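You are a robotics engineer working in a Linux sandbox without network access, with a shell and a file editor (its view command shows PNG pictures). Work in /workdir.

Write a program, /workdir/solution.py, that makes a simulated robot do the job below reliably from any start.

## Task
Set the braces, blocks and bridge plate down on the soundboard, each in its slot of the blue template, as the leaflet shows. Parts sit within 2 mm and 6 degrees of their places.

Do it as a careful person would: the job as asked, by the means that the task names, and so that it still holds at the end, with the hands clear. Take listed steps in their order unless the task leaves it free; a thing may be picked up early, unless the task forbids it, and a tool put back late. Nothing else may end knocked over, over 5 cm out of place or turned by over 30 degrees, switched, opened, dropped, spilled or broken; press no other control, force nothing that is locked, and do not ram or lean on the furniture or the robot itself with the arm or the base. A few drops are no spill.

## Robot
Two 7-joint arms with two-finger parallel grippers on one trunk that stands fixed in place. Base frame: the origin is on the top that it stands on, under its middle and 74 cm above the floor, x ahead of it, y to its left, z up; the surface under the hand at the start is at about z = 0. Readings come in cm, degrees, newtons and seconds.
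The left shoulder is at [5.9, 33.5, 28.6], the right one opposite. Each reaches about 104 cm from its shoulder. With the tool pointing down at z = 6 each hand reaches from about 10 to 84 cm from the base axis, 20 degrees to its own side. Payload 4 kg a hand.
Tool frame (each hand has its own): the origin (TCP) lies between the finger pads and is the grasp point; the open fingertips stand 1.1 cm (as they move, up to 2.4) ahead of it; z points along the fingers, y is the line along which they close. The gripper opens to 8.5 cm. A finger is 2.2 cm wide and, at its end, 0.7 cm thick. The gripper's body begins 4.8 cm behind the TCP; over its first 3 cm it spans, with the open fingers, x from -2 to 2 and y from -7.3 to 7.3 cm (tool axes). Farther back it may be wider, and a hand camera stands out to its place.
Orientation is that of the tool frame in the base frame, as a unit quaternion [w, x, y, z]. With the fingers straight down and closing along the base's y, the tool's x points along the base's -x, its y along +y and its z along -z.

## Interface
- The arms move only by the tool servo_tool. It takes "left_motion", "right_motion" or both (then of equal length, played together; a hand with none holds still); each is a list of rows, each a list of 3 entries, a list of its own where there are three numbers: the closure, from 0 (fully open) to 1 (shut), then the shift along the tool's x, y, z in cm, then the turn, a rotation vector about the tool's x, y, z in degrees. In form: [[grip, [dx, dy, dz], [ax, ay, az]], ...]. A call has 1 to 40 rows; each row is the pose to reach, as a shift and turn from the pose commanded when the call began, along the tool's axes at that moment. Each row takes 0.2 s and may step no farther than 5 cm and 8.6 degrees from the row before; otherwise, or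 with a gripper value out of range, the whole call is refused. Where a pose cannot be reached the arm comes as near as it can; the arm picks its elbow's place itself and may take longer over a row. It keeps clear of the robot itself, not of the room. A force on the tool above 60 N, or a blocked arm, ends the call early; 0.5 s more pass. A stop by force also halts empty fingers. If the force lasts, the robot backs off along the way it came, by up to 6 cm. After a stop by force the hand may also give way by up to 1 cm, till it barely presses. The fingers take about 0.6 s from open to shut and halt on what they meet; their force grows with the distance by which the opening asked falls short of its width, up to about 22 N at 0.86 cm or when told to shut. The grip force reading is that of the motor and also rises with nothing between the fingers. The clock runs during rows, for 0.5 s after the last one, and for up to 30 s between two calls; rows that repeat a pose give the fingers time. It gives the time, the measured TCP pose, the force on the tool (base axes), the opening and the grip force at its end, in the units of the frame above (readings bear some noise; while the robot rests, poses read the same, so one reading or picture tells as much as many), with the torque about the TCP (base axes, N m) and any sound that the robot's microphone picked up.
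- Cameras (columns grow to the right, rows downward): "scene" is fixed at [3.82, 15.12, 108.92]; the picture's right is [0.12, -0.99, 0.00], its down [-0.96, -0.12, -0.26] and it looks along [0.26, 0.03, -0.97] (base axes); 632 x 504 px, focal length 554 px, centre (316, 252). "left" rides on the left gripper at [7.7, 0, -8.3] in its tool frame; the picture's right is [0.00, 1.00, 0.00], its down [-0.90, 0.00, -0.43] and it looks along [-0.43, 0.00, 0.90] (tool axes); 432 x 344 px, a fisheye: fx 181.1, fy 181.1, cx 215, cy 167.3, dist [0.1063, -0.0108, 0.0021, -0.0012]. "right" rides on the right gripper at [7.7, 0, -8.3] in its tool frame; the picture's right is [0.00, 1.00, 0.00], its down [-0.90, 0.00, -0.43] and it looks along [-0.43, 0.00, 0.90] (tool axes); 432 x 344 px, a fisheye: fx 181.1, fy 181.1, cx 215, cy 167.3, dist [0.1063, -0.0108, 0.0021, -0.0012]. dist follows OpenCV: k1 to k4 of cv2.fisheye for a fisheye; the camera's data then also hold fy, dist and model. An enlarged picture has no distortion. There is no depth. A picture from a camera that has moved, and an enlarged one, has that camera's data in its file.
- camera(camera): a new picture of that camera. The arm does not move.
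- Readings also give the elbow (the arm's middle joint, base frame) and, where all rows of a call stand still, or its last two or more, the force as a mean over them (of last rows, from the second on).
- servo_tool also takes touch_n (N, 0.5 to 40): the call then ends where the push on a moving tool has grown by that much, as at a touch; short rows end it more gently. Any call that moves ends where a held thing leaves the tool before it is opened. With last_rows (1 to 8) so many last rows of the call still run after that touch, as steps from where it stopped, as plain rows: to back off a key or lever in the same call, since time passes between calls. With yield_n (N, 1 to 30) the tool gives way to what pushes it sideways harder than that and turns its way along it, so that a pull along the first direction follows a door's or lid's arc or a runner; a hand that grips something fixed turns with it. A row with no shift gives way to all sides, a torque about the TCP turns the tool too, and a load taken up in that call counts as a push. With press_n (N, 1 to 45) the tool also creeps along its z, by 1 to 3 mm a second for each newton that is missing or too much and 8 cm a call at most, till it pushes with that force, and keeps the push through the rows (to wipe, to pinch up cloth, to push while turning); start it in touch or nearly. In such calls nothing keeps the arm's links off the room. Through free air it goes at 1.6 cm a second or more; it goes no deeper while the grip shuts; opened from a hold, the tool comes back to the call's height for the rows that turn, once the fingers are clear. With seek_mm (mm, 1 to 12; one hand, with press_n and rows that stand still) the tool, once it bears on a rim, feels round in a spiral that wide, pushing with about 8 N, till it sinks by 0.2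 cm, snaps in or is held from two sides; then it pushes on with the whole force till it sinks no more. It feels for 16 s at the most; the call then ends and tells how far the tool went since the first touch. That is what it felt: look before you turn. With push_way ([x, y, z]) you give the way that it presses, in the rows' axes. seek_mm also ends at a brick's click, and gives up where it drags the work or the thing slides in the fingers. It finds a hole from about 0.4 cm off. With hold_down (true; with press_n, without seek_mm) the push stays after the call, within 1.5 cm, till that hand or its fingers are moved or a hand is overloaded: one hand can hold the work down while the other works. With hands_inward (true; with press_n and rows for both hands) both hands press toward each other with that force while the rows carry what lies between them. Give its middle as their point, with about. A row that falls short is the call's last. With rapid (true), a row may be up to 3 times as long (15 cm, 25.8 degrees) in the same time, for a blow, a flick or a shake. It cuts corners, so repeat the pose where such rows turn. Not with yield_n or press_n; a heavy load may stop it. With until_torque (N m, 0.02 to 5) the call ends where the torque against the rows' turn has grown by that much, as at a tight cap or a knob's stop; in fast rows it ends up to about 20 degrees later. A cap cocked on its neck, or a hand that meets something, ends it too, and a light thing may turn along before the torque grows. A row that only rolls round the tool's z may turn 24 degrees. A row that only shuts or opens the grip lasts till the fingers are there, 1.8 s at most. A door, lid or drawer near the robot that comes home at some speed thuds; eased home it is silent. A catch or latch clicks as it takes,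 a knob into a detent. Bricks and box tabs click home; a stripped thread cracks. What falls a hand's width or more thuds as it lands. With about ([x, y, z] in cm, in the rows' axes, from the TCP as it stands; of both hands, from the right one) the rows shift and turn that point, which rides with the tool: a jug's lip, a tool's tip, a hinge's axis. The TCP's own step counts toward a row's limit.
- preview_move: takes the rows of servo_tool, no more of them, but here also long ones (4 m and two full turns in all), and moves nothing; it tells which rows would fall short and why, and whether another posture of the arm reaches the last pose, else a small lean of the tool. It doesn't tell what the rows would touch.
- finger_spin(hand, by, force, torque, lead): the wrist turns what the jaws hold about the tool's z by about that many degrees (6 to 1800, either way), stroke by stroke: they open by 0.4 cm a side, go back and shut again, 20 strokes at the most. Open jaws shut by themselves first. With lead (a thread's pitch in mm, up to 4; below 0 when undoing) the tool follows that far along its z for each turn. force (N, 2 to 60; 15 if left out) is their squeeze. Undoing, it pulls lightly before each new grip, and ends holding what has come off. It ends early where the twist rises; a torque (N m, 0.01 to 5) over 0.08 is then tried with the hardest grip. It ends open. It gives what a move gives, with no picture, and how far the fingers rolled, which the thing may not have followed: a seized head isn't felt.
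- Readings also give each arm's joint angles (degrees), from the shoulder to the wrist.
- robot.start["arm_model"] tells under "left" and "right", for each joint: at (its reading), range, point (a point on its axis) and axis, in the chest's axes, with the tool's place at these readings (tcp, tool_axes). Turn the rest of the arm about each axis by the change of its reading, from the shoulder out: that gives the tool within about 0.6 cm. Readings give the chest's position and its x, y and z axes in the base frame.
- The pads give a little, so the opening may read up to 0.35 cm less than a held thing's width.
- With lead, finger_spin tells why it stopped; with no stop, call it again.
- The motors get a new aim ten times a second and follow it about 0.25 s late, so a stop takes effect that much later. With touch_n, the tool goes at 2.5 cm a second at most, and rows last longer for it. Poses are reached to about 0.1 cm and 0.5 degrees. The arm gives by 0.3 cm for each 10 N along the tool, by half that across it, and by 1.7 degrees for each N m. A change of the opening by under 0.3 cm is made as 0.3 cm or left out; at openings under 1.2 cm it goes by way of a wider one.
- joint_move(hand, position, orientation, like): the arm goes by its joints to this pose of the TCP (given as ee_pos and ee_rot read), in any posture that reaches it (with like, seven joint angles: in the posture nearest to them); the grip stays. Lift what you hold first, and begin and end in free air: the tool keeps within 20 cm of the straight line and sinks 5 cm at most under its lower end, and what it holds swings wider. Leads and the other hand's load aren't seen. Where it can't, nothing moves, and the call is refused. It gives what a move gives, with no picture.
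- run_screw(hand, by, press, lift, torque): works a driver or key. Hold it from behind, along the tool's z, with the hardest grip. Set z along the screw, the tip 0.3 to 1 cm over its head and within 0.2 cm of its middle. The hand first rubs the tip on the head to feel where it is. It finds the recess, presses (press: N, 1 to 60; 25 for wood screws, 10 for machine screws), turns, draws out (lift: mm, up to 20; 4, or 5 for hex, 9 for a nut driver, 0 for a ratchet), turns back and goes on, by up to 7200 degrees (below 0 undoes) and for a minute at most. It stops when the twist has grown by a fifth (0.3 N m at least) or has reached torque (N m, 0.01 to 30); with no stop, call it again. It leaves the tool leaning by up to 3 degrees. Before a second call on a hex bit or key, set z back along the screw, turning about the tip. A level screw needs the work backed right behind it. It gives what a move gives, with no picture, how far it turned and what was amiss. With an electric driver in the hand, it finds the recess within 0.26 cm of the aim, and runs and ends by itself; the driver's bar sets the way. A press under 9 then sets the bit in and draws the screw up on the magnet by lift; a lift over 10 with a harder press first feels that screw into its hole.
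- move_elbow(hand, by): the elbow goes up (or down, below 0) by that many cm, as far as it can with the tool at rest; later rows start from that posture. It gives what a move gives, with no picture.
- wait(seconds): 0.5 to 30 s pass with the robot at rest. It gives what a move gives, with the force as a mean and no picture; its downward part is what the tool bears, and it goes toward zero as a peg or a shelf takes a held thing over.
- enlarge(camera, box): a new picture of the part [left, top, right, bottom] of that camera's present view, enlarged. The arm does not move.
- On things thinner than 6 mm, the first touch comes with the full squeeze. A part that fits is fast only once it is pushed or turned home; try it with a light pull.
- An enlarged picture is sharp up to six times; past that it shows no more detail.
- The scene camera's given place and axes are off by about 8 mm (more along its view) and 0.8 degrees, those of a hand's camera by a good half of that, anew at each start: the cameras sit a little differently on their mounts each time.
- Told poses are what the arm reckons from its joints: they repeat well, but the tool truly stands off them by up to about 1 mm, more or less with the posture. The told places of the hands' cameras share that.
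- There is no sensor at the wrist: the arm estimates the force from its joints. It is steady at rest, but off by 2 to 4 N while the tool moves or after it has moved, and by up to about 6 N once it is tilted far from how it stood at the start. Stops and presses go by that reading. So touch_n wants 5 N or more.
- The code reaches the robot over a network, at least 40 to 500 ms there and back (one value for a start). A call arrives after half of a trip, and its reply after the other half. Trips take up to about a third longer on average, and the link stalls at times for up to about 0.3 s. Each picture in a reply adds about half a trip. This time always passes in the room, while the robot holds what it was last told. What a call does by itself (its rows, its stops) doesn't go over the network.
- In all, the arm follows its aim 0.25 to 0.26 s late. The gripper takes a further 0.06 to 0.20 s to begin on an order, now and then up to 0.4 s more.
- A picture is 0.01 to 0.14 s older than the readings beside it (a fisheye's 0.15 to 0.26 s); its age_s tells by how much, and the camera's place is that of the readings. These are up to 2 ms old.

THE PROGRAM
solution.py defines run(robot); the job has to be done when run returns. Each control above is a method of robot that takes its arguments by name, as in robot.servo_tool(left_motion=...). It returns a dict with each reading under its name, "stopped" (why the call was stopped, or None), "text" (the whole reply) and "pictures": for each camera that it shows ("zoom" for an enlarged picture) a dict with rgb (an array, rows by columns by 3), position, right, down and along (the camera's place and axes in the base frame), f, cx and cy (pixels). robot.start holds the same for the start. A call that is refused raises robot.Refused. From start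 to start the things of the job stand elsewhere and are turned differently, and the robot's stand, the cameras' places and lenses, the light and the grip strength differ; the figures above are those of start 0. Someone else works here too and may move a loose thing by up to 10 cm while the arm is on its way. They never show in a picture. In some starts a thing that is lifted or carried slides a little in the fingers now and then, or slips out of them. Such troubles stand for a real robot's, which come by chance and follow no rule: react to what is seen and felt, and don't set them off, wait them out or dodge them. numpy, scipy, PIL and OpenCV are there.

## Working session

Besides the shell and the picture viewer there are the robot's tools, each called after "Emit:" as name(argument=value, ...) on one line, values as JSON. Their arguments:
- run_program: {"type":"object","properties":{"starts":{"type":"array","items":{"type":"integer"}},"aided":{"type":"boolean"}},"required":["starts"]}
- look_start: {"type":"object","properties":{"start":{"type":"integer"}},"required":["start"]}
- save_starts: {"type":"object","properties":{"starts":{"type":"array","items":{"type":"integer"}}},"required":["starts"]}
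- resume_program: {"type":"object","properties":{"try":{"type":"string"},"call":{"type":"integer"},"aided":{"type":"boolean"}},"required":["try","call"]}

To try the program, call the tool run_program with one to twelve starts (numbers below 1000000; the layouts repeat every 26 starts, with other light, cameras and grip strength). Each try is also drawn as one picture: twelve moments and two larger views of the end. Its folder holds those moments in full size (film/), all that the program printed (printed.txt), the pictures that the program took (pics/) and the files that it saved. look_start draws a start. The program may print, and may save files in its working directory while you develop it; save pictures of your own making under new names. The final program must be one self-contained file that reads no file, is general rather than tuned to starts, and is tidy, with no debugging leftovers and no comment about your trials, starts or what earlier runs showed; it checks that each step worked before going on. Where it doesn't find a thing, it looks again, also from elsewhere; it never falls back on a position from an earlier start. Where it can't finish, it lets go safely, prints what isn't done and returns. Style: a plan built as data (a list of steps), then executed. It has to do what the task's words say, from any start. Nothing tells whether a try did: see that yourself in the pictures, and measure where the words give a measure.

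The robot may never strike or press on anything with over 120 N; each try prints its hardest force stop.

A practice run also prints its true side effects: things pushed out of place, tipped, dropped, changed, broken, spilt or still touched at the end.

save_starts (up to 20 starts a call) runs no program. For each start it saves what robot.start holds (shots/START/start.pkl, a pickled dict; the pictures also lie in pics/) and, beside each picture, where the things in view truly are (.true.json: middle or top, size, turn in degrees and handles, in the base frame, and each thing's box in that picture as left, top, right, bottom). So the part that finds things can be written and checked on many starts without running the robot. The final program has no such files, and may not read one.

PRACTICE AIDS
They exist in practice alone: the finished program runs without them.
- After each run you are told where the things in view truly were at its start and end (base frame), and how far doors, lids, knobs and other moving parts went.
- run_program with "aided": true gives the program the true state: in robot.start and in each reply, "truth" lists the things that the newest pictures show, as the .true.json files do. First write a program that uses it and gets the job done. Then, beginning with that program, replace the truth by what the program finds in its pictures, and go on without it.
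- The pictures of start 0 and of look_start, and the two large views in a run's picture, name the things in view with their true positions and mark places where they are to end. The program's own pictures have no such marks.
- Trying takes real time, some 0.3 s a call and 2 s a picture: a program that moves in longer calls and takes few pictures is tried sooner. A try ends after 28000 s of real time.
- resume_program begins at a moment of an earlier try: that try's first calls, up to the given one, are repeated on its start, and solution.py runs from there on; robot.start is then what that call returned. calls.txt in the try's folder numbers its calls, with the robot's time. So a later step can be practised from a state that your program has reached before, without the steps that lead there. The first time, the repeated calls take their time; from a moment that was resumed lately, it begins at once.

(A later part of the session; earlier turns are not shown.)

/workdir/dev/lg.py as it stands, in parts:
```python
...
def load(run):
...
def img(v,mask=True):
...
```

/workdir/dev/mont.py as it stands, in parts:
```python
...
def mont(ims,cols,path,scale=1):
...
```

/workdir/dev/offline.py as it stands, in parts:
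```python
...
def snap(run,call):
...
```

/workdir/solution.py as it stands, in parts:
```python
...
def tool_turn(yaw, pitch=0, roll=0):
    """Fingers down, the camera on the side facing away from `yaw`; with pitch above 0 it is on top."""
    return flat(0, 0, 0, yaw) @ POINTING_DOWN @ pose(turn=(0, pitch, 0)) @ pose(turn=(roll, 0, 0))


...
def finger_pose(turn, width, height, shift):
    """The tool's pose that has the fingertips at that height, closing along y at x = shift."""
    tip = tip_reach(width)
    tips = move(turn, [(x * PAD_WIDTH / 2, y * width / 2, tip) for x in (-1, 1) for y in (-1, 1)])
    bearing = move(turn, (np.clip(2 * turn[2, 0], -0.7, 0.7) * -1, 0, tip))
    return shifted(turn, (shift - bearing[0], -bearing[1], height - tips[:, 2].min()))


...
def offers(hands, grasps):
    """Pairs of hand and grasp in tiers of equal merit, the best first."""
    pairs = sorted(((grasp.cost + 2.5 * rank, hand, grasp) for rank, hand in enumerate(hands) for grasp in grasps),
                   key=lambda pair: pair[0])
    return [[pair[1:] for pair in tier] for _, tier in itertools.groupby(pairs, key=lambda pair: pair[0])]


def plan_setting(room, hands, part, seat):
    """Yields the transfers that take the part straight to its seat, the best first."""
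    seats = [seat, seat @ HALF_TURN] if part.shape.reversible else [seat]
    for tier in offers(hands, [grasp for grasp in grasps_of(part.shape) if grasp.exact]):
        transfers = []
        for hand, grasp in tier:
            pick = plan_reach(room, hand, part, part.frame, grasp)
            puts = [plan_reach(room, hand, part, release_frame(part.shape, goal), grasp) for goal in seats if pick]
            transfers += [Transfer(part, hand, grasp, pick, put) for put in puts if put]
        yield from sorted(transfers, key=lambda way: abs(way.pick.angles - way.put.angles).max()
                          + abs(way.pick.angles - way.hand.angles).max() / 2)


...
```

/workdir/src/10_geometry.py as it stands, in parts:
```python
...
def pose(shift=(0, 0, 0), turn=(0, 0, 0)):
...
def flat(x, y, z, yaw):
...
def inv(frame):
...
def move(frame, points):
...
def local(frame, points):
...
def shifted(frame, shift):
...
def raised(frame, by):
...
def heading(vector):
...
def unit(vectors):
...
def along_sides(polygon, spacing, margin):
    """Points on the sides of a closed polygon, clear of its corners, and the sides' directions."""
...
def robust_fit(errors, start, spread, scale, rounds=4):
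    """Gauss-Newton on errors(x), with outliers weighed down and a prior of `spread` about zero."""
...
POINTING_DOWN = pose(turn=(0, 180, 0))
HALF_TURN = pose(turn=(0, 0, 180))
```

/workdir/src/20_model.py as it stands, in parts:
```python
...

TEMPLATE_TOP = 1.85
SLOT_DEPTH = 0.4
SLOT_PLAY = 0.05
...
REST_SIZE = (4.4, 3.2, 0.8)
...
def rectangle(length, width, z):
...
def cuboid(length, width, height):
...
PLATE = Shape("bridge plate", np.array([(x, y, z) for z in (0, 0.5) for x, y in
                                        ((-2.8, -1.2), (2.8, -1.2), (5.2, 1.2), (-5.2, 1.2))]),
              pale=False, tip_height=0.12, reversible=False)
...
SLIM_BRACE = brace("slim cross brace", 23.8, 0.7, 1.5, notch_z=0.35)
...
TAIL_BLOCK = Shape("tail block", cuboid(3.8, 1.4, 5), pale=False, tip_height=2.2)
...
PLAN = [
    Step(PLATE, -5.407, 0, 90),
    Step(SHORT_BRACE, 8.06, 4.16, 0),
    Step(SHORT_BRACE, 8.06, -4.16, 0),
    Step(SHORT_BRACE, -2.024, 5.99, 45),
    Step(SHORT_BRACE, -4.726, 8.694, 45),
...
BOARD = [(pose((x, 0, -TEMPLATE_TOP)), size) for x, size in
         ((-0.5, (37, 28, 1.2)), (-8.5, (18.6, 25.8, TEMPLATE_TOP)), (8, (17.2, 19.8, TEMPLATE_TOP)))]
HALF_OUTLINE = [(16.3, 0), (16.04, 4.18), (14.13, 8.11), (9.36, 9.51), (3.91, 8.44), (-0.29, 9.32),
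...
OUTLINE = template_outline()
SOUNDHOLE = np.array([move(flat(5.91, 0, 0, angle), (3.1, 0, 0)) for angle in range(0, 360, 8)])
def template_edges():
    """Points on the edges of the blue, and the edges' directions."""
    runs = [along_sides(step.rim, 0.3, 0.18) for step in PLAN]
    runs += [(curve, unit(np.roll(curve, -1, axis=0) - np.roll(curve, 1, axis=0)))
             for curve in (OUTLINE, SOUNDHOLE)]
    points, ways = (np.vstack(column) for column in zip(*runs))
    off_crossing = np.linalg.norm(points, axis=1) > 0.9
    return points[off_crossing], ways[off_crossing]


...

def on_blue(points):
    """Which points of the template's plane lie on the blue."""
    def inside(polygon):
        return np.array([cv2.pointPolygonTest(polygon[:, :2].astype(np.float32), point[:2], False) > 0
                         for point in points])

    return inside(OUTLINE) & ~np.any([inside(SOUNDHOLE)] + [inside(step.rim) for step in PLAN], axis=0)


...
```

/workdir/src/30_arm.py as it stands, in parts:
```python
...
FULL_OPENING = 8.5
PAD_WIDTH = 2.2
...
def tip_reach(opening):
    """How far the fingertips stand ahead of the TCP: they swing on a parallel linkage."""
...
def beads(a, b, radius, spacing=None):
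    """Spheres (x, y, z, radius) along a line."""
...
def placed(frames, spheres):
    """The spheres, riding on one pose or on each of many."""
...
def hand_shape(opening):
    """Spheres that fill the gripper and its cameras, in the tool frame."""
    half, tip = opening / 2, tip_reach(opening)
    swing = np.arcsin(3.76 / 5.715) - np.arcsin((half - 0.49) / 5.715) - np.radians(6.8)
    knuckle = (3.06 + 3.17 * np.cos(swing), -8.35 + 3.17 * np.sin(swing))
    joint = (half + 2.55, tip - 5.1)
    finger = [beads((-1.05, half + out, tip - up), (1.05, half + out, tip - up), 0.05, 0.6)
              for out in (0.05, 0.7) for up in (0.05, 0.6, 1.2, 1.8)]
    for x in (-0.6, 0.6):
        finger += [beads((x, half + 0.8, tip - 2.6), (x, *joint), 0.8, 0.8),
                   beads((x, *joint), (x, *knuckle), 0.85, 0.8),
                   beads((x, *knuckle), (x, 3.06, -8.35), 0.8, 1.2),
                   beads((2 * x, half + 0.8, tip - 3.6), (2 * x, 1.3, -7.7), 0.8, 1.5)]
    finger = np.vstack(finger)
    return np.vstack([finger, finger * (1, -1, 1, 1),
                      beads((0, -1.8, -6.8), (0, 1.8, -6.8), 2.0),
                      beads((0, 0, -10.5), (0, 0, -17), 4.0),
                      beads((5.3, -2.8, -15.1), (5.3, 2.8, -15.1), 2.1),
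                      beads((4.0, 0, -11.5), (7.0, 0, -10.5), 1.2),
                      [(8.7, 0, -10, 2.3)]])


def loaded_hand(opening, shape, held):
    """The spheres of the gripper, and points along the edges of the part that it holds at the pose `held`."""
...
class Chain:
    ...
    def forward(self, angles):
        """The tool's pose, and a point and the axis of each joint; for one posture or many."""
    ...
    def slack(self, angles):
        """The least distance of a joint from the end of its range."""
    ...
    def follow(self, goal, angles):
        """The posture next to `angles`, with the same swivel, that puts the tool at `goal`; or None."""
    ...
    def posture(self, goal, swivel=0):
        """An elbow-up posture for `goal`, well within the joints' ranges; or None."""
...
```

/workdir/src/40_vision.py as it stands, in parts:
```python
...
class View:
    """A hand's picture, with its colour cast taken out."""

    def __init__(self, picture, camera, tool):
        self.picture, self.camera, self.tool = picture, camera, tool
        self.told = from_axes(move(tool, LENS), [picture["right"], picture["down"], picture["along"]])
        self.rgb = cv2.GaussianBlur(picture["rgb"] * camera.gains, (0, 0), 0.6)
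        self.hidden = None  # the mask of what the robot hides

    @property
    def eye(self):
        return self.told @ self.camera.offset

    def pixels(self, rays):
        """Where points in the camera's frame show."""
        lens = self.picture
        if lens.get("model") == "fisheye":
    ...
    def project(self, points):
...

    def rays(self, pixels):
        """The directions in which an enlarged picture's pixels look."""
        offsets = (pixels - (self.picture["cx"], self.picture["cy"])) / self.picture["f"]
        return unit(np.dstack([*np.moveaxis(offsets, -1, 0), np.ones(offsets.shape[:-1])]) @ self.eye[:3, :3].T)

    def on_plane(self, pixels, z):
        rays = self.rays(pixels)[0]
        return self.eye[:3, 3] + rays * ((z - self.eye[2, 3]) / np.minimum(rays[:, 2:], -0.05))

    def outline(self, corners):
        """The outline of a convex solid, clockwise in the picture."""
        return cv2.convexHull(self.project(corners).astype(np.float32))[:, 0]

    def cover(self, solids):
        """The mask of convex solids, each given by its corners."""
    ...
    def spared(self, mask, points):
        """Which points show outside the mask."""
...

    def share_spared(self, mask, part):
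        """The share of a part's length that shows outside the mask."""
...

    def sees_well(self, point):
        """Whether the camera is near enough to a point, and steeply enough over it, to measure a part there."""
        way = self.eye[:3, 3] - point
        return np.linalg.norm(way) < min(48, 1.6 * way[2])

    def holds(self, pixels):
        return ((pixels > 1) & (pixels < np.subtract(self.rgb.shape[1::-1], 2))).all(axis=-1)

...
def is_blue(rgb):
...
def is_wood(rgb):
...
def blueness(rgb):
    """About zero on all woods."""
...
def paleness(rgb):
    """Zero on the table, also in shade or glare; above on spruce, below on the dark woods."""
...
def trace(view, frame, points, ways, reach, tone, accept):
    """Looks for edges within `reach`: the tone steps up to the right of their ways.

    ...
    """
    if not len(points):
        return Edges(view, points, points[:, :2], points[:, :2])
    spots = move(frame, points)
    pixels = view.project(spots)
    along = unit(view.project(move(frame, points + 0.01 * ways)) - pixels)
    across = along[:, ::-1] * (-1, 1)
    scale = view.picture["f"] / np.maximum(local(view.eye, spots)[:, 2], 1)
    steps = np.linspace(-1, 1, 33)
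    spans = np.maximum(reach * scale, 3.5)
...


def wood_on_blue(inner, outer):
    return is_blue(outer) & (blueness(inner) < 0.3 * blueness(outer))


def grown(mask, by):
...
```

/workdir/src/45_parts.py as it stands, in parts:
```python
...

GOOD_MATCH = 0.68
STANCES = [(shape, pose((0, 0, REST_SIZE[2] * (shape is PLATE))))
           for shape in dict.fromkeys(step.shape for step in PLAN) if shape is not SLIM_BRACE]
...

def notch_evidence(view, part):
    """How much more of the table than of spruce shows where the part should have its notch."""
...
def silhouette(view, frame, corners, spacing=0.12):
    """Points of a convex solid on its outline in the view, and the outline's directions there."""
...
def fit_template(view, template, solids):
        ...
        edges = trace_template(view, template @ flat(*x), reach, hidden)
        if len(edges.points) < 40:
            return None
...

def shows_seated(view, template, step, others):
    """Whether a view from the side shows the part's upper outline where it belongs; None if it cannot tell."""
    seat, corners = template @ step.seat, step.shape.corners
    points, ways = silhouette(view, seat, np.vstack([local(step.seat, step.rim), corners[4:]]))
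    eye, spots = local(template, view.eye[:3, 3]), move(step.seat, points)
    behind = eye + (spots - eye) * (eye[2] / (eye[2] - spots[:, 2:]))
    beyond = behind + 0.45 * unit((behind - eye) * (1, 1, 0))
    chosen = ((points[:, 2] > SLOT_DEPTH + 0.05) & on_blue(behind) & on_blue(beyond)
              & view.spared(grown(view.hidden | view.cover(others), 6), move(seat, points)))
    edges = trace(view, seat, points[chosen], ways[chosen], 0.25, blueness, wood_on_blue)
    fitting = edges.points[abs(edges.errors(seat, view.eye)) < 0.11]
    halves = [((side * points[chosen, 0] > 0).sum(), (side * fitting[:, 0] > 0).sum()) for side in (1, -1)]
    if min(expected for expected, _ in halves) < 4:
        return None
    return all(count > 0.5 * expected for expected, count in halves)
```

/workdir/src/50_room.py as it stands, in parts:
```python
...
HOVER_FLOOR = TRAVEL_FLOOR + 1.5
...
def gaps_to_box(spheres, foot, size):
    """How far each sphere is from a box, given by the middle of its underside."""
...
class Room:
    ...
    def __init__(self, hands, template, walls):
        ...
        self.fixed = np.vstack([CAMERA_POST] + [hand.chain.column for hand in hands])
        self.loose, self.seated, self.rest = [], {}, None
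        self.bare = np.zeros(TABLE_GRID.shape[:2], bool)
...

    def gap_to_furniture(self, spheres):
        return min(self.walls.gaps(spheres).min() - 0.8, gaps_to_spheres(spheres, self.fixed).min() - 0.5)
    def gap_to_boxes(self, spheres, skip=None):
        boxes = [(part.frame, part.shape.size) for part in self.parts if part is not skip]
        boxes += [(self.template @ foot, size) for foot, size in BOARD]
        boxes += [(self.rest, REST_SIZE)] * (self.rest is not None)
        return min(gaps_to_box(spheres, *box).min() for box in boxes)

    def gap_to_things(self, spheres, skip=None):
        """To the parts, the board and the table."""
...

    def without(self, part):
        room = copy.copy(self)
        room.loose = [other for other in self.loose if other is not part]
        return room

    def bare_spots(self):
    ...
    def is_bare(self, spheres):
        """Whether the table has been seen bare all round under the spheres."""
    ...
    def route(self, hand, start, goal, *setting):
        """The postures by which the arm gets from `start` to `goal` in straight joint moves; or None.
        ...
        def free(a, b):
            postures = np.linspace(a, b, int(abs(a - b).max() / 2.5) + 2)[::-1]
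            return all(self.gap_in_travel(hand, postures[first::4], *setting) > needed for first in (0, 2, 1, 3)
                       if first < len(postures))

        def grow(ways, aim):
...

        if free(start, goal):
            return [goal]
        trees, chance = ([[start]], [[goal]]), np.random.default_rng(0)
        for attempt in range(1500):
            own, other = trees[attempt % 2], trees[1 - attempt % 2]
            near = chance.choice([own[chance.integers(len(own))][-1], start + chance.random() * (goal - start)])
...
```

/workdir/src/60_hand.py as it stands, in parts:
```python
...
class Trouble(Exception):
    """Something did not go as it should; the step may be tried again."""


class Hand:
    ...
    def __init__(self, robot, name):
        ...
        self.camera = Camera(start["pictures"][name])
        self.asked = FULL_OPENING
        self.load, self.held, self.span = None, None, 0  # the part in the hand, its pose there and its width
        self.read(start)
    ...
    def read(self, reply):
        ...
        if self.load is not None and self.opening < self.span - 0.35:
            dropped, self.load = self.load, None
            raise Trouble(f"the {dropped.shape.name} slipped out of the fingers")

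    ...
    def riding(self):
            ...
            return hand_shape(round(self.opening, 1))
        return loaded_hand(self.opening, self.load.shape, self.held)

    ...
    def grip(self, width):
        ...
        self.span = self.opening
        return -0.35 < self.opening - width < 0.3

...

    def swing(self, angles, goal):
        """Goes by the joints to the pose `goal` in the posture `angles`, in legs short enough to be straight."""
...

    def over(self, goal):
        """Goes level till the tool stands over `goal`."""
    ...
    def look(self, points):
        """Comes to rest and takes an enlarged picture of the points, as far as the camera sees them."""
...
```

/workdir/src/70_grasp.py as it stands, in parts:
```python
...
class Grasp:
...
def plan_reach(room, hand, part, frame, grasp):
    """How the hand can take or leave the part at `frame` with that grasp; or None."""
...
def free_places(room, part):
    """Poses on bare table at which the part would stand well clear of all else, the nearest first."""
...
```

View /tmp/a.png

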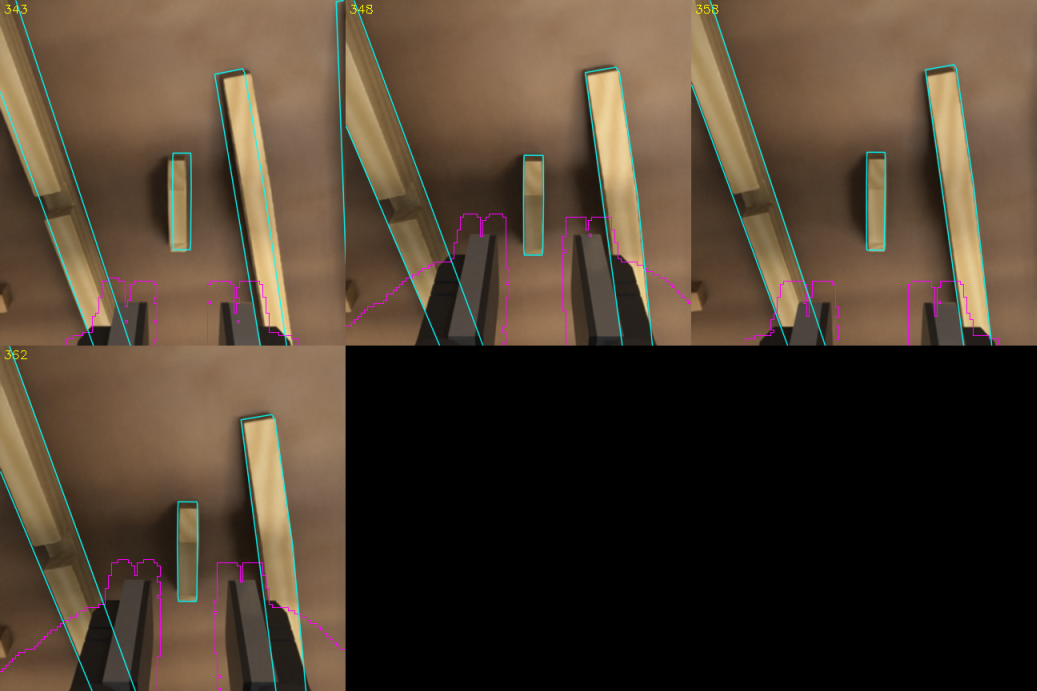

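```bash
cd /workdir; python3 - <<'EOF'
exec(open('/workdir/dev/lg.py').read().split("if __name__")[0])
V=load('015_start1')
for c in (343,348,358,362,372,376,799):
    v=V[c];print(c,v.tool[:3,3],v.e['opening'],[(t['name'][:6],t['centre'],t['yaw']) for t in v.e['truth'] if t['name'].startswith('trans') or abs(t['centre'][1]-22.2)<.5 and t['centre'][0]>40])
EOF
sed -n '349,353p;363,366p' runs/015_start1/calls.txt; ls runs/015_start1/pics | head -3; cat runs/015_start1/pics/$(ls runs/015_start1/pics | grep json | head -1) | head -c 600
```

```text
343 [46.83 21.99 10.08] 1.6 [('transv', [43.2, 19.5, 0.9], 1.0), ('short ', [46.9, 22.2, 0.7], 171.0)]
348 [46.73 22.16  5.51] 2.01 [('transv', [43.2, 19.5, 0.9], 1.0), ('short ', [46.9, 22.2, 0.7], 171.0)]
358 [46.88 22.14 10.04] 2.01 [('transv', [43.2, 19.4, 0.9], 1.0), ('short ', [46.9, 22.2, 0.7], 171.0)]
362 [46.8  22.12  5.53] 2.01 [('transv', [43.2, 19.4, 0.9], 1.0), ('short ', [46.9, 22.2, 0.7], 171.0)]
372 [46.85 22.13 10.08] 2.01 [('transv', [43.2, 19.4, 0.9], 1.0), ('short ', [46.9, 22.2, 0.7], 171.0)]
376 [46.98 22.13  5.52] 2.01 [('transv', [43.2, 19.4, 0.9], 1.0), ('short ', [46.9, 22.2, 0.7], 171.0)]
799 [43.1  18.84 10.04] 2.28 [('transv', [43.2, 19.2, 0.9], 0.0)]
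349 516.4 s servo_tool
350 518.4 s servo_tool
351 519.8 s servo_tool
352 521.8 s joint_move
353 522.9 s wait
363 532.6 s servo_tool
364 534.4 s servo_tool
365 535.8 s servo_tool
366 537.9 s joint_move
000_left.json
000_left.png
000_right.json
{"position": [33.45, 35.5, 40.83], "right": [0.0002, 1.0, -0.0022], "down": [0.9026, 0.0007, 0.4304], "along": [0.4304, -0.0021, -0.9026], "f": 181.1, "cx": 215.0, "cy": 167.3, "fy": 181.1, "dist": [0.1063, -0.0108, 0.0021, -0.0012], "model": "fisheye", "age_s": 0.168}
```

```bash
cd /workdir; cat > /tmp/t.py <<'EOF'
exec(open('/workdir/dev/offline.py').read())
job,step=snap('015_start0',460);room=job.room;hand=job.hands[0]
e=[e for e in pickle.load(open('/workdir/runs/015_start0/log.pkl','rb')) if e['call']==491][0]
part=[p for p in room.loose if p.shape is TAIL_BLOCK][0];room.loose.remove(part)
hand.load,hand.held,hand.opening,hand.span=part,e['held'],1.4,1.4
tool=raised(e['tool'],3.55);hand.angles=hand.chain.posture(tool);print(hand.angles)
grasp = Grasp(inv(hand.held), hand.span, 0, inv(hand.held), False)
reaches = (plan_reach(room, hand, hand.load, frame, grasp) for frame in free_places(room, hand.load))
for reach in itertools.islice(filter(None, reaches), 3):
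    print(reach.frame[:3,3],heading(reach.frame[:2,0]),reach.angles,reach.hover[:3,3],room.route(hand,hand.angles,reach.angles,hand.riding))
print(hand.chain.range)
EOF
python3 /tmp/t.py
```

```text
[ 26.7  34.2   0.  102.7 -11.1  63.5 160.1]
[23. 27.  0.] 135.0 [  53.    21.1   30.   132.6   -3.    49.5 -155.4] [23.2 26.8 11.8] [array([ 50.9,  25. ,  19.2, 127.8,   3.8,  59.2, -83.8]), array([  53. ,   21.1,   30. ,  132.6,   -3. ,   49.5, -155.4])]
[23. 27.  0.] 180.0 [  35.1   21.4   30.   132.1  -15.6   52.5 -172.7] [23.3 27.  11.8] [array([  35.1,   21.4,   30. ,  132.1,  -15.6,   52.5, -172.7])]
[23. 27.  0.] -135.0 [ -5.7  16.6   0.  138.  -19.8  44.5 157.2] [23.2 27.2 11.8] [array([ -5.7,  16.6,   0. , 138. , -19.8,  44.5, 157.2])]
[[-175.  175.]
 [-126.  126.]
 [-175.  175.]
 [   2.  145.]
 [-175.  175.]
 [-117.  117.]
 [-175.  175.]]
```

```bash
cd /workdir; cat > /tmp/t.py <<'EOF'
exec(open('/workdir/dev/lg.py').read().split("if __name__")[0])
ims=[]
for run,c in (('015_start0',460),('015_start1',830),('015_start3',613),('015_start5',1425),('015_start1',616),('015_start5',398)):
    v=load(run)[c];T=v.e['template']
    tone=cv2.GaussianBlur(paleness(v.rgb),(0,0),0.5)
    board=cv2.erode(v.cover([move(T@BOARD[0][0],rectangle(37,28,1.2))]),None,iterations=3)
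    sb=grown(v.cover([move(T@f,cuboid(*s)) for f,s in BOARD[1:]]),2)
    z=(board&(1-sb)&(1-v.hidden))>0;t=(1-grown(board,12))&(1-v.hidden)&is_wood(v.rgb)
    sp=cv2.erode(v.cover([move(T@PLAN[j].seat,PLAN[j].shape.corners) for j in v.e['seated'] if PLAN[j].shape.pale]),None)>0
    print(run,c,'board',100*np.percentile(tone[z],[2,50,98]),'table',100*np.percentile(tone[t>0],[10,50,90]),'spruce',100*np.percentile(tone[sp],[10,50,90]),'bright',np.percentile(v.rgb[z].mean(1),[2,50,98]),np.percentile(v.rgb[sp].mean(1),[10,50,90]))
    ims+=[img(v),cv2.cvtColor(np.uint8((128+tone*1200).clip(0,255)),cv2.COLOR_GRAY2BGR)]
mont(ims[:8],4,'/tmp/a.png',0.65)
EOF
python3 /tmp/t.py
```

```text
015_start0 460 board [1.7  3.75 5.04] table [-1.57  0.03  5.94] spruce [3.07 6.7  8.42] bright [ 91.29 133.1  144.76] [ 62.82 170.25 205.57]
015_start1 830 board [1.6  2.41 3.26] table [-1.14 -0.06  0.8 ] spruce [-0.13  5.46 10.79] bright [143.54 187.02 203.5 ] [ 87.12 230.26 248.06]
015_start3 613 board [2.17 3.25 4.14] table [-1.48 -0.64  2.57] spruce [-0.04  6.24  7.25] bright [108.9  128.14 138.65] [ 59.94 133.94 194.35]
015_start5 1425 board [-14.35   2.44   4.98] table [-3.42 -1.51 -0.13] spruce [1.53 6.54 7.93] bright [ 84.67 110.71 138.02] [ 46.04 139.26 188.62]
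015_start1 616 board [2.16 3.03 4.16] table [-1.18 -0.32  0.9 ] spruce [-2.82  6.71  9.6 ] bright [116.82 151.97 169.1 ] [ 64.28 110.28 224.22]
015_start5 398 board [2.24 3.11 4.6 ] table [-1.09  0.    5.59] spruce [2.57 6.53 8.25] bright [ 88.12 104.71 116.26] [ 50.34 140.42 164.82]
```

View /tmp/a.png

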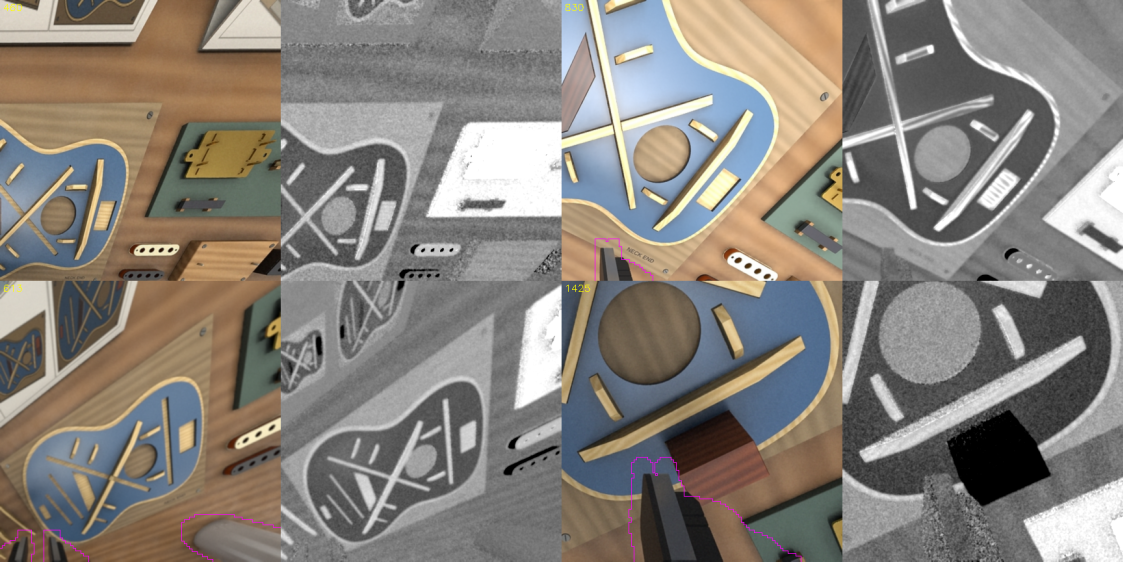

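```bash
cd /workdir; python3 dev/lg.py 015_start0 3 0.8 483-491; cp /tmp/a.png /tmp/b.png; python3 dev/lg.py 015_start3 3 0.8 2573 2611 2615; python3 -c "
import cv2,numpy as np
cv2.imwrite('/tmp/a.png',np.vstack([cv2.imread('/tmp/b.png'),cv2.imread('/tmp/a.png')]))"
```

```text
(no output)
```

View /tmp/a.png

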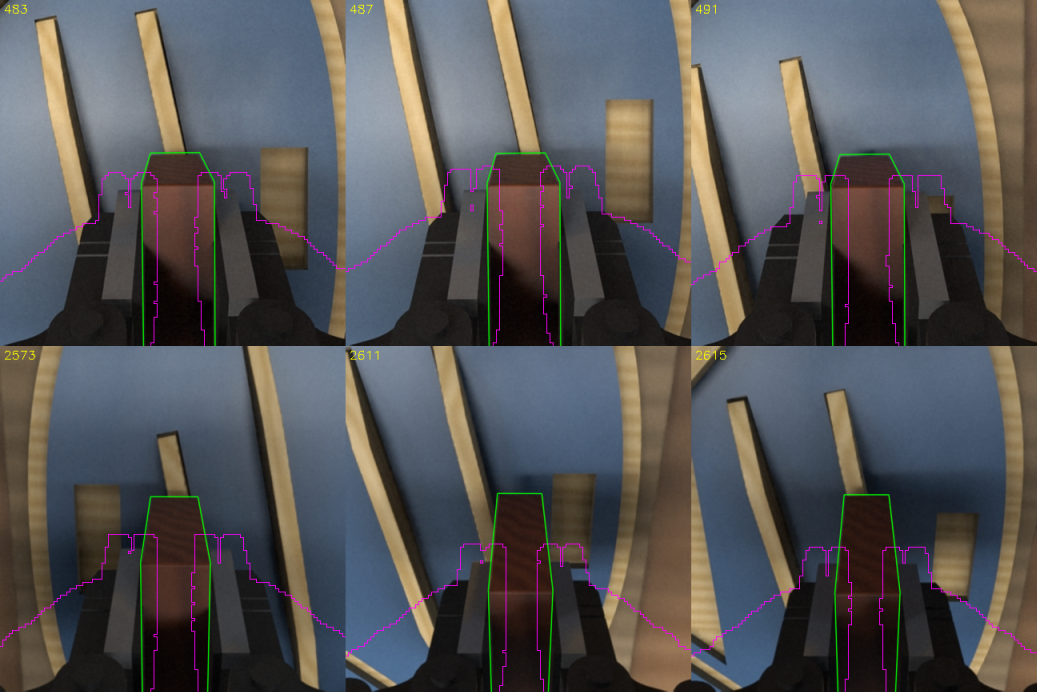

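```bash
cd /workdir; cp -r src /tmp/src_bak2; python3 - <<'EOF'
def sub(f,a,b,n=1):
    s=open(f).read(); assert s.count(a)>=1,(f,a); open(f,'w').write(s.replace(a,b) if n==0 else s.replace(a,b,n))
def cut(f,a,b,new):
    s=open(f).read(); i=s.index(a); j=len(s) if b is None else s.index(b,i); open(f,'w').write(s[:i]+new+s[j:])
M='src/20_model.py'
sub(M,'TEMPLATE_TOP = 1.85\n','BOARD_TOP = 1.2\nTEMPLATE_TOP = 1.85\n')
sub(M,'(37, 28, 1.2)','(37, 28, BOARD_TOP)')
sub(M,'along_sides(step.rim, 0.3, 0.18)','along_sides(step.rim, 0.22, 0.18)')
cut(M,'def on_blue(points):',None,'''def template_map(filled, cleared, wider=0):
    """A function that tells which points lie over an area of the template's plane, drawn from polygons."""
    area = np.zeros((800, 800), np.uint8)
    for polygons, value in ((filled, 1), (cleared, 0)):
        for polygon in polygons:
            cv2.fillPoly(area, [(polygon[:, :2] * 20 + 400).round().astype(np.int32)], value)
    area = cv2.distanceTransform(1 - area, cv2.DIST_L2, 3) <= wider * 20

    def covers(points):
        columns, rows = np.moveaxis((points[..., :2] * 20 + 400).round().clip(0, 799).astype(int), -1, 0)
        return area[rows, columns]

    return covers


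on_blue = template_map([OUTLINE], [SOUNDHOLE] + [step.rim for step in PLAN])
on_soundboard = template_map([OUTLINE], [SOUNDHOLE], wider=0.4)
on_board = template_map([move(BOARD[0][0], rectangle(*BOARD[0][1]))], [])


@dataclass(eq=False)
class Stance:
    """A way in which a shape can lie on a level surface."""
    shape: Shape
    frame: np.ndarray  # of the part, over the middle of the face that it lies on
    standing: bool

    @property
    def size(self):
        return np.ptp(move(self.frame, self.shape.corners), axis=0)


@functools.cache
def stances_of(shape):
    """Standing first, then fallen."""
    length, width, height = shape.size
    fallen = [pose((0, height / 2, width / 2), (90, 0, 0)), pose((-height / 2, 0, length / 2), (0, 90, 0))]
    return [Stance(shape, pose(), True)] + [Stance(shape, frame, False)
                                            for frame in fallen[:0 if shape is PLATE else 1 if shape.pale else 2]]


def standing(shape):
    return stances_of(shape)[0]


@dataclass(eq=False)
class Part:
    stance: Stance
    foot: np.ndarray            # the middle of the face that it lies on
    facing_known: bool = False  # of a cross brace: its notch has been seen

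    @property
    def shape(self):
        return self.stance.shape

    @property
    def frame(self):
        return self.foot @ self.stance.frame

    @property
    def corners(self):
        return move(self.frame, self.shape.corners)

    @property
    def middle(self):
        return move(self.foot, (0, 0, self.stance.size[2] / 2))
''')
sub(M,'''    @property
    def size(self):
        return np.ptp(self.corners, axis=0)''','''    @functools.cached_property
    def size(self):
        return np.ptp(self.corners, axis=0)''')
sub(M,'''    @property
    def size(self):
        return np.ptp(move(self.frame''','''    @functools.cached_property
    def size(self):
        return np.ptp(move(self.frame''')
sub('src/30_arm.py','''              for out in (0.05, 0.7) for up in (0.05, 0.6, 1.2, 1.8)]''','''              for up in (0.05, 0.6, 1.2, 1.8) for out in (0.05, 0.68 + 0.3 * up)]''')
V='src/40_vision.py'
cut(V,'    def rays(self, pixels):','    def outline(self','''    def rays(self, pixels):
        """The directions in which an enlarged picture's pixels look."""
        offsets = (pixels - (self.picture["cx"], self.picture["cy"])) / self.picture["f"]
        return unit(offsets @ self.eye[:3, :2].T + self.eye[:3, 2])

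    def on_plane(self, pixels, z):
        rays = self.rays(pixels)
        return self.eye[:3, 3] + rays * ((z - self.eye[2, 3]) / np.minimum(rays[..., 2:], -0.05))

    def grain(self, point):
        """The size of a pixel at that point."""
        return np.maximum(local(self.eye, point)[..., 2], 1) / self.picture["f"]

''')
cut(V,'    def share_spared(self','    def holds(self','''    def sees_well(self, point):
        """Whether the camera is near enough to a point, and steeply enough over it, to measure a part there."""
        way = self.eye[:3, 3] - point
        return np.linalg.norm(way) < min(45, 1.5 * way[2])

''')
sub(V,'''    spots = move(frame, points)
    pixels = view.project(spots)
''','''    pixels, scale = view.project(move(frame, points)), 1 / view.grain(move(frame, points))
''')
sub(V,'''    scale = view.picture["f"] / np.maximum(local(view.eye, spots)[:, 2], 1)
''','')
sub(V,'''    return is_blue(outer) & (blueness(inner) < 0.3 * blueness(outer))
''','''    return is_blue(outer) & ((blueness(inner) < 0.3 * blueness(outer)) | (inner[..., 0] > inner[..., 2] + 10))
''')
P='src/45_parts.py'
cut(P,'GOOD_MATCH =','def notch_evidence','''STANCES = [stance for shape in dict.fromkeys(step.shape for step in PLAN) if shape is not SLIM_BRACE
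           for stance in stances_of(shape)]


class Patch:
    """Pixels of pale or of dark wood in a view, within the mask `clear` where such wood would show."""

    def __init__(self, view, pale, mask, clear):
        self.view, self.pale, self.mask, self.clear = view, pale, mask & clear, clear

    @functools.cached_property
    def pixels(self):
        return np.argwhere(self.mask)[:, ::-1]

    @functools.cached_property
    def rim(self):
        return np.argwhere(grown(1 - self.mask, 1) & self.mask & ~grown(1 - self.clear, 2))[:, ::-1]

    def without(self, mask):
        return Patch(self.view, self.pale, self.mask, self.clear & (1 - mask))

    def pieces(self, bridging):
        """Its connected pieces; gaps of twice `bridging` pixels, and narrow strips out of sight, do not part them."""
        joined = grown(self.mask, bridging) | (grown(self.mask, 4 * bridging) & (1 - self.clear))
        labels = cv2.connectedComponents(joined)[1] * self.mask
        return [Patch(self.view, self.pale, np.uint8(labels == label), self.clear)
                for label in np.flatnonzero(np.bincount(labels.ravel()) > 40) if label]

    def at(self, part):
        """The pieces of it that overlap the part."""
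        labels = cv2.connectedComponents(self.mask)[1]
        met = labels[(self.view.cover([part.corners]) & self.mask) > 0]
        return Patch(self.view, self.pale, np.uint8(np.isin(labels, np.unique(met))), self.clear)

    def in_sight(self, part, beyond=0):
        """Which points along the part, and that far beyond its ends, could show."""
        runs = np.linspace(-1, 1, 21) * (part.stance.size[0] / 2 + beyond)
        return self.view.spared(1 - self.clear, part.middle + np.outer(runs, part.foot[:3, 0]))

    def overlap(self, part):
        """The share that the patch and the part's outline have in common."""
        model = self.view.cover([part.corners]) & self.clear
        return cv2.countNonZero(model & self.mask) / max(cv2.countNonZero(model | self.mask), 1)

    def match(self, part):
        """The overlap, less a toll on the widest gap between the outlines, which tells slender parts apart."""
        if not self.pale:
            return self.overlap(part) - 0.14
        model = self.view.cover([part.corners]) & self.clear
        gap = max(cv2.distanceTransform(1 - a, cv2.DIST_L2, 3)[b > 0].max(initial=0)
                  for a, b in ((model, self.mask), (self.mask, model)))
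        return self.overlap(part) - 0.7 * max(0, gap - 1.5) * self.view.grain(part.middle)

    def slid(self, part):
        """The part, slid and turned on the level till its outline lies on the patch's."""
        def foot(x):
            middle = part.middle * (1, 1, 0)
            return flat(*(middle + (x[0], x[1], 0)), x[2]) @ shifted(part.foot, -middle)

        def errors(x):
            polygon = self.view.outline(move(foot(x), corners))
            normals = unit(np.roll(polygon, -1, axis=0) - polygon)[:, ::-1] * (1, -1)
            return (rim @ normals.T - (polygon * normals).sum(axis=1)).max(axis=1)

        rim, corners, x = self.rim[::len(self.rim) // 300 + 1], local(part.foot, part.corners), np.zeros(3)
        for scale in (4, 2, 1, 1):
            x = robust_fit(errors, x, (2, 2, 20), scale, rounds=2)
        return replace(part, foot=foot(x))

    def fitted(self, part, rested):
        """The part where it explains the patch, resting on what lies under it there."""
        for _ in range(2):
            part = self.slid(part)
            resting, sight = rested(part), self.view.eye[:3, 3] - part.middle
            rise = resting.middle[2] - part.middle[2]
            if abs(rise) < 0.05:
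                return resting
            part = replace(resting, foot=shifted(resting.foot, sight * (1, 1, 0) * rise / sight[2]))
        return self.slid(part)

    def guesses(self, stance):
        """The two likeliest ways in which a shape in that stance could make the patch."""
        spots = self.view.on_plane(self.pixels[::3], stance.size[2] / 2 + 0.4)[:, :2]
        axes = np.linalg.eigh(np.cov(spots.T))[1]
        runs = spots @ axes
        middle = axes @ (runs.min(axis=0) + runs.max(axis=0)) / 2
        length = stance.size.max()
        if not 0.7 * length < np.ptp(runs[:, 1]) < 1.15 * length + (1 if self.pale else 3):
            return []
        turns = (0, 180) if length > 6 or self.pale else range(0, 180, 15)
        parts = [Part(stance, flat(*middle, 0.4, heading(axes[:, 1]) + turn)) for turn in turns]
        return sorted(parts, key=self.overlap)[-2:]

    def recognised(self, rested):
        """The part that explains the patch, with both its ends in sight; or None."""
        def merit(part):
            shown = self.in_sight(part, beyond=0.7 if self.pale else 0)
            sighted = shown[0] and shown[-1] and shown.mean() > 0.6
            return self.match(part) - 0.05 * (not part.stance.standing) if sighted else 0

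        if len(self.rim) < 12:
            return None
        parts = [self.fitted(guess, rested) for stance in STANCES if stance.shape.pale == self.pale
                 for guess in self.guesses(stance)]
        best = max(parts, key=merit, default=None)
        return best if best and merit(best) > 0.68 else None


def woods(view, template, hidden):
    """All the pale and all the dark wood that a view shows, apart from the table's and the board's own."""
    pixels = np.dstack(np.meshgrid(*map(np.arange, view.rgb.shape[1::-1])))
    top, low = (local(template, view.on_plane(pixels, z)) for z in (TEMPLATE_TOP, BOARD_TOP))
    blue = on_blue(top)
    spruce = grown(np.uint8((on_soundboard(top) | on_soundboard(low)) & ~blue), 2)
    board = grown(view.cover([move(template @ BOARD[0][0], cuboid(*BOARD[0][1]))]), 2) > 0
    tone = cv2.GaussianBlur(paleness(view.rgb), (0, 0), 0.5)
    plain = is_wood(view.rgb) & (hidden == 0) & (spruce == 0)
    table_tone, board_tone = (np.median(np.r_[tone[zone & plain & (abs(tone - usual) < 0.025)], [usual] * 3000])
                              for zone, usual in ((~board, 0), (board, 0.032)))
    limit = np.where(blue, 0.01, np.where(board, board_tone + 0.019, table_tone + 0.027))
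    woody = view.rgb[..., 0] > 1.1 * view.rgb[..., 2] + 1
    pale, dark = (cv2.morphologyEx(cv2.medianBlur(np.uint8(mask & woody), 3), cv2.MORPH_CLOSE, None)
                  for mask in (tone > limit, tone < table_tone - 0.028))
    return Patch(view, True, pale, 1 - (hidden | spruce)), Patch(view, False, dark, 1 - hidden)


''')
sub(P,'if len(edges.points) < 40:','if len(edges.points) < 30:')
cut(P,'def shows_seated',None,'''def shows_seated(view, template, step, others):
    """Whether a view from the side shows the part's upper outline where it belongs; None if it cannot tell."""
    seat, corners = template @ step.seat, step.shape.corners
    points, ways = silhouette(view, seat, np.vstack([local(step.seat, step.rim), corners[4:]]))
    eye, spots = local(template, view.eye[:3, 3]), move(step.seat, points)
    behind = eye + (spots - eye) * (eye[2] / (eye[2] - spots[:, 2:]))
    beyond = behind + 0.45 * unit((behind - eye) * (1, 1, 0))
    chosen = ((points[:, 2] > SLOT_DEPTH + 0.05) & on_blue(behind) & on_blue(beyond)
              & view.spared(grown(view.hidden | view.cover(others), 6), move(seat, points)))
    if chosen.sum() < 8:
        return None
    edges = trace(view, seat, points[chosen], ways[chosen], 0.25, blueness, wood_on_blue)
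    return (abs(edges.errors(seat, view.eye)) < 0.09 + 0.5 * view.grain(seat[:3, 3])).sum() > 0.65 * chosen.sum()
''')
R='src/50_room.py'
sub(R,'self.loose, self.seated, self.rest = [], {}, None','''self.loose, self.seated = [], {}
        self.rests = None  # the plate's rest, in a list, once the plate has been seen''')
sub(R,'''        boxes = [(part.frame, part.shape.size) for part in self.parts if part is not skip]
        boxes += [(self.template @ foot, size) for foot, size in BOARD]
        boxes += [(self.rest, REST_SIZE)] * (self.rest is not None)
        return min(gaps_to_box(spheres, *box).min() for box in boxes)
''','''        boxes = self.boxes(skip) + [(self.template @ foot, size) for foot, size in BOARD]
        return min(gaps_to_box(spheres, *box).min() for box in boxes)
''')
sub(R,'''    def gap_to_furniture(self''','''    def boxes(self, skip=None):
        return ([(part.foot, part.stance.size) for part in self.parts if part is not skip]
                + [(foot, REST_SIZE) for foot in self.rests or []])

    def rested(self, part):
        """The part, let down onto whatever is under it."""
        level = flat(*part.foot[:2, 3], 0, heading(part.foot[:2, 0]))
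        if part.shape is PLATE and self.rests is None:
            return replace(part, foot=raised(level, REST_SIZE[2]))
        runs = np.linspace(-1, 1, 41) * (part.stance.size[0] / 2 - 0.3)
        points = move(level, np.outer(runs, (1, 0, 0)))
        spots = local(self.template, points)
        tops = np.where(on_soundboard(spots), TEMPLATE_TOP, BOARD_TOP * on_board(spots))
        for foot, size in self.boxes():
            under = (abs(local(foot, points)[:, :2]) < np.divide(size[:2], 2)).all(axis=1)
            tops[under] = np.maximum(tops[under], foot[2, 3] + size[2])
        slopes = np.linspace(-0.5, 0.5, 201)
        lifts = (tops - np.outer(slopes, runs)).max(axis=1)
        best = np.argmin(lifts + 0.01 * abs(slopes))
        return replace(part, foot=raised(level, lifts[best]) @ pose(turn=(0, -heading((1, slopes[best])), 0)))

    def gap_to_furniture(self''')
sub(R,'''    def without(self, part):
        room = copy.copy(self)
        room.loose = [other for other in self.loose if other is not part]
''','''    def without(self, *parts):
        room = copy.copy(self)
        room.loose = [other for other in self.loose if other not in parts]
''')
sub(R,'''            postures = np.linspace(a, b, int(abs(a - b).max() / 2.5) + 2)[::-1]
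''','''            postures = np.linspace(a, b, int(abs(a - b).max() / 2.5) + 2)[::-1]
            if hand.refused and cdist(postures[:-1], hand.refused).min() < 6:
                return False
''')
sub(R,'''        if free(start, goal):
            return [goal]
''','''        if free(start, goal):
            return [goal]
        if not free(goal, goal):
            return None
''')
H='src/60_hand.py'
sub(H,'''        self.asked = FULL_OPENING
''','''        self.asked, self.refused = FULL_OPENING, []  # the opening asked for, and postures that the arm refused
''')
sub(H,'''            dropped, self.load = self.load, None
            raise Trouble(f"the {dropped.shape.name} slipped out of the fingers")''','''            dropped, self.load = self.load, None
            raise Trouble(f"the {dropped.shape.name} slipped out of the fingers", near=self.tool[:3, 3])''')
sub(H,'''    """Something did not go as it should; the step may be tried again."""
''','''    """Something did not go as it should; the step may be tried again, after a look at the place `near`."""

    def __init__(self, why, near=None):
        super().__init__(why)
        self.near = near
''')
sub(H,'return -0.35 < self.opening - width < 0.3','return abs(self.opening - width) < 0.14')
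cut(H,'    def swing(self','    def over(self','''    def swing(self, angles, goal, leg=50):
        """Goes by the joints to the pose `goal` in the posture `angles`. Returns whether the arm took the way.

        The legs are short enough to be straight; where the arm refuses one, it is offered shorter ones.
        """
        count = int(abs((angles - self.angles) * (1, 1, 1, 1, 1, 1, 0.4)).max() / leg) + 1
        for share, like in enumerate(np.linspace(self.angles, angles, count + 1)[1:], 1):
            aim = goal if share == count else self.chain.forward(like)[0]
            try:
                reply = self.robot.joint_move(
                    hand=self.name, position=aim[:3, 3].tolist(), like=like.tolist(),
                    orientation=np.roll(Rotation.from_matrix(aim[:3, :3]).as_quat(), 1).tolist())
            except self.robot.Refused:
                if leg > 15:
                    return self.swing(angles, goal, 15)
                self.refused.append(like)
                return False
            self.aim = aim
            self.read(reply)
            if self.stopped:
                raise Trouble(f"the {self.name} arm was stopped: {self.stopped}")
        return True

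''')
sub(H,'return loaded_hand(self.opening, self.load.shape, self.held)','return loaded_hand(self.opening, self.load.shape, self.held)')
EOF
cat > src/70_grasp.py <<'EOF'


# ---------------------------------------------------------------- choosing a grasp

SWIVELS = (0, 30, -30, 60, -60, 90, -90)
PITCHES = (0, 12, -12, 22, -22, 32, 42, 52, 62)
ROLLS = (0, 12, -12, 22, -22, 30, -30)
PLAYS = ((1.4, 0.3), (1.0, 0.15), (0.7, 0))  # how much wider than a part the fingers open, with that gap outside


def tool_turn(yaw, pitch=0, roll=0):
    """Fingers down, the camera on the side facing away from `yaw`; with pitch above 0 it is on top."""
    return flat(0, 0, 0, yaw) @ POINTING_DOWN @ pose(turn=(0, pitch, 0)) @ pose(turn=(roll, 0, 0))


@dataclass(eq=False)
class Grasp:
    tool: np.ndarray     # in the part's frame, as the fingers close
    holding: np.ndarray  # the same once it is lifted: slanting pads tip the part till it lies flat on them
    width: float
    cost: float = 0
    exact: bool = False  # by the sides and without tipping it: good enough to go straight to the slot


def finger_pose(turn, width, height, shift):
    """The tool's pose that has the fingertips at that height, closing along y at x = shift."""
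    tip = tip_reach(width)
    tips = move(turn, [(x * PAD_WIDTH / 2, y * width / 2, tip) for x in (-1, 1) for y in (-1, 1)])
    bearing = move(turn, (-np.clip(2 * turn[2, 0], -0.7, 0.7), 0, tip))
    return shifted(turn, (shift - bearing[0], -bearing[1], height - tips[:, 2].min()))


@functools.cache
def grasps_of(stance):
    """The ways to take a part in that stance, the plainest first."""
    shape, (length, width, height) = stance.shape, stance.size
    farthest = np.abs(shape.corners[-4:, 0]).min() - (0.4 if shape.pale else 1.2)
    shifts = [0] + [way * shift for shift in ((0.5,) if length < 5.5 else (1.5, 3, 5, 7.5)) if shift <= farthest
                    for way in (1, -1)]
    tip_height = shape.tip_height if stance.standing else max(0.12, height / 2 - 0.7)
    ways = [(0, width, tip_height, shift, abs(shift) / 2) for shift in shifts]
    if length < FULL_OPENING - 2:
        ends = stance.frame[1, 3] - 0.3 * np.sign(stance.frame[1, 3]) if shape.pale else 0
        ways += [(90, length, 0.12 if shape.pale else tip_height, ends + shift, 3 + abs(shift))
                 for shift in ((0, 0.65, -0.65) if stance.standing else (0,))]
    grasps = []
    for (across, span, low, shift, cost), yaw, pitch, roll in itertools.product(ways, (0, 180), PITCHES, ROLLS):
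        if roll and (across or not stance.standing):
            continue
        tool, holding = (inv(stance.frame) @ flat(0, 0, 0, across)
                         @ finger_pose(tool_turn(yaw, pitch, slant), span, tips, shift)
                         for slant, tips in ((roll, low - span / 2 * np.sin(np.radians(abs(roll)))), (0, low)))
        cost += abs(pitch) / (10 if pitch > 0 else 6) + abs(roll) / 3
        grasps.append(Grasp(tool, holding, span, cost, stance.standing and not (across or roll)))
    return sorted(grasps, key=lambda grasp: grasp.cost)


@dataclass
class Reach:
    """How a hand gets down to a part: from `hover`, in the posture `angles`, with that opening."""
    part: Part
    tool: np.ndarray
    hover: np.ndarray
    angles: np.ndarray
    opening: float


def lowest(spheres):
    return (spheres[:, 2] - spheres[:, 3]).min()


def plan_reach(room, hand, part, holding, width, drop=0):
    """How the hand can take or leave the part where it is given, if need be `drop` higher; or None."""
    tool = part.frame @ holding
    tool = raised(tool, np.clip(0.1 - lowest(placed(tool, hand_shape(round(width, 1)))), 0, drop))
    for play, gap in PLAYS:
        fingers = hand_shape(round(width + play, 1))
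        if room.gap_to_things(placed(tool, fingers), skip=part, aside=gap) > 0:
            break
    else:
        return None
    hover = raised(tool, HOVER_FLOOR - lowest(placed(tool, loaded_hand(width + play, part.shape, inv(holding)))))
    if room.gap_to_furniture(placed(tool, fingers)) < 0:
        return None
    for swivel in SWIVELS:
        low = hand.chain.posture(tool, swivel)
        high = None if low is None else hand.chain.follow(hover, low)
        if high is not None and hand.chain.slack(high) > 2:
            body = hand.chain.body([low, (low + high) / 2, high], fingers).reshape(-1, 4)
            if room.gap_to_furniture(body) > 0:
                return Reach(part, tool, hover, high, width + play)
    return None


@dataclass
class Transfer:
    """A part's way from where it is to another place."""
    hand: Hand
    grasp: Grasp
    pick: Reach
    put: Reach
    to_slot: bool

    def is_free(self, room):
        riding = loaded_hand(self.grasp.width, self.pick.part.shape, inv(self.grasp.holding))
        return room.route(self.hand, self.pick.angles, self.put.angles, riding) is not None


def offers(hands, grasps):
    """Pairs of hand and grasp in tiers of equal merit, the best first."""
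    pairs = sorted(((grasp.cost + 2.5 * rank, hand, grasp) for rank, hand in enumerate(hands) for grasp in grasps),
                   key=lambda pair: pair[0])
    return [[pair[1:] for pair in tier] for _, tier in itertools.groupby(pairs, key=lambda pair: pair[0])]


def is_ready(part):
    """Whether a part stands level on the table, or the plate on its rest, so that its height is known."""
    heights = (0, REST_SIZE[2]) if part.shape is PLATE else (0,)
    return part.stance.standing and part.foot[2, 2] > 0.9999 and np.isclose(part.foot[2, 3], heights).any()


def plan_setting(room, hands, part, seat):
    """Yields the transfers that take the part straight to its seat, the best first."""
    seat = raised(seat, max(0, SLOT_DEPTH + 0.1 - part.shape.tip_height))  # as deep as the fingertips let it
    ends = [replace(part, foot=seat @ turn) for turn in (pose(), HALF_TURN)[:1 + part.shape.reversible]]
    for tier in offers(hands, [grasp for grasp in grasps_of(part.stance) if grasp.exact and is_ready(part)]):
        transfers = []
        for hand, grasp in tier:
            pick = plan_reach(room, hand, part, grasp.tool, grasp.width)
            puts = [plan_reach(room.without(part), hand, end, grasp.holding, grasp.width) for end in ends if pick]
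            transfers += [Transfer(hand, grasp, pick, put, True) for put in puts if put]
        yield from sorted(transfers, key=lambda way: abs(way.pick.angles - way.put.angles).max()
                          + abs(way.pick.angles - way.hand.angles).max() / 2)


def free_places(room, size, near):
    """Poses on bare table at which a thing of that size would stand well clear of all else, the nearest first."""
    spots, end = room.bare_spots(), (size[0] / 2, 0, 0)
    footprint = beads(end, np.negative(end), 2.4 + size[1] / 2, 1.5)
    for spot in spots[np.argsort(np.linalg.norm(spots - near, axis=1))]:
        for yaw in range(0, 360, 45):
            spheres = placed(flat(*spot, yaw), footprint)
            if room.is_bare(spheres) and room.gap_to_boxes(spheres) > 0 and room.gap_to_furniture(spheres) > 6:
                yield flat(*spot, yaw)


def plan_puts(room, hand, part, holding, width, places):
    """Yields the ways to leave a held part at one of the places: standing if the grasp allows, else as it lay."""
    for stance in dict.fromkeys((standing(part.shape), part.stance)):
        if (stance.frame @ holding)[2, 2] < -0.3:
            ends = (replace(part, stance=stance, foot=place) for place in places)
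            yield from filter(None, (plan_reach(room, hand, end, holding, width, drop=1.1) for end in ends))


def plan_staging(room, hands, part, seat=None):
    """Yields the transfers that stand the part at a free place, from which it can go to `seat`."""
    others, places = room.without(part), None
    for hand, grasp in itertools.chain(*offers(hands, grasps_of(part.stance))):
        pick = plan_reach(room, hand, part, grasp.tool, grasp.width)
        if pick is None:
            continue
        places = places or list(itertools.islice(free_places(others, part.shape.size, part.middle), 400))
        for put in plan_puts(others, hand, part, grasp.holding, grasp.width, places):
            if put.part.stance.standing and (seat is None or any(plan_setting(others, hands, put.part, seat))):
                yield Transfer(hand, grasp, pick, put, False)
                break
EOF
```

```text
(no output)
```

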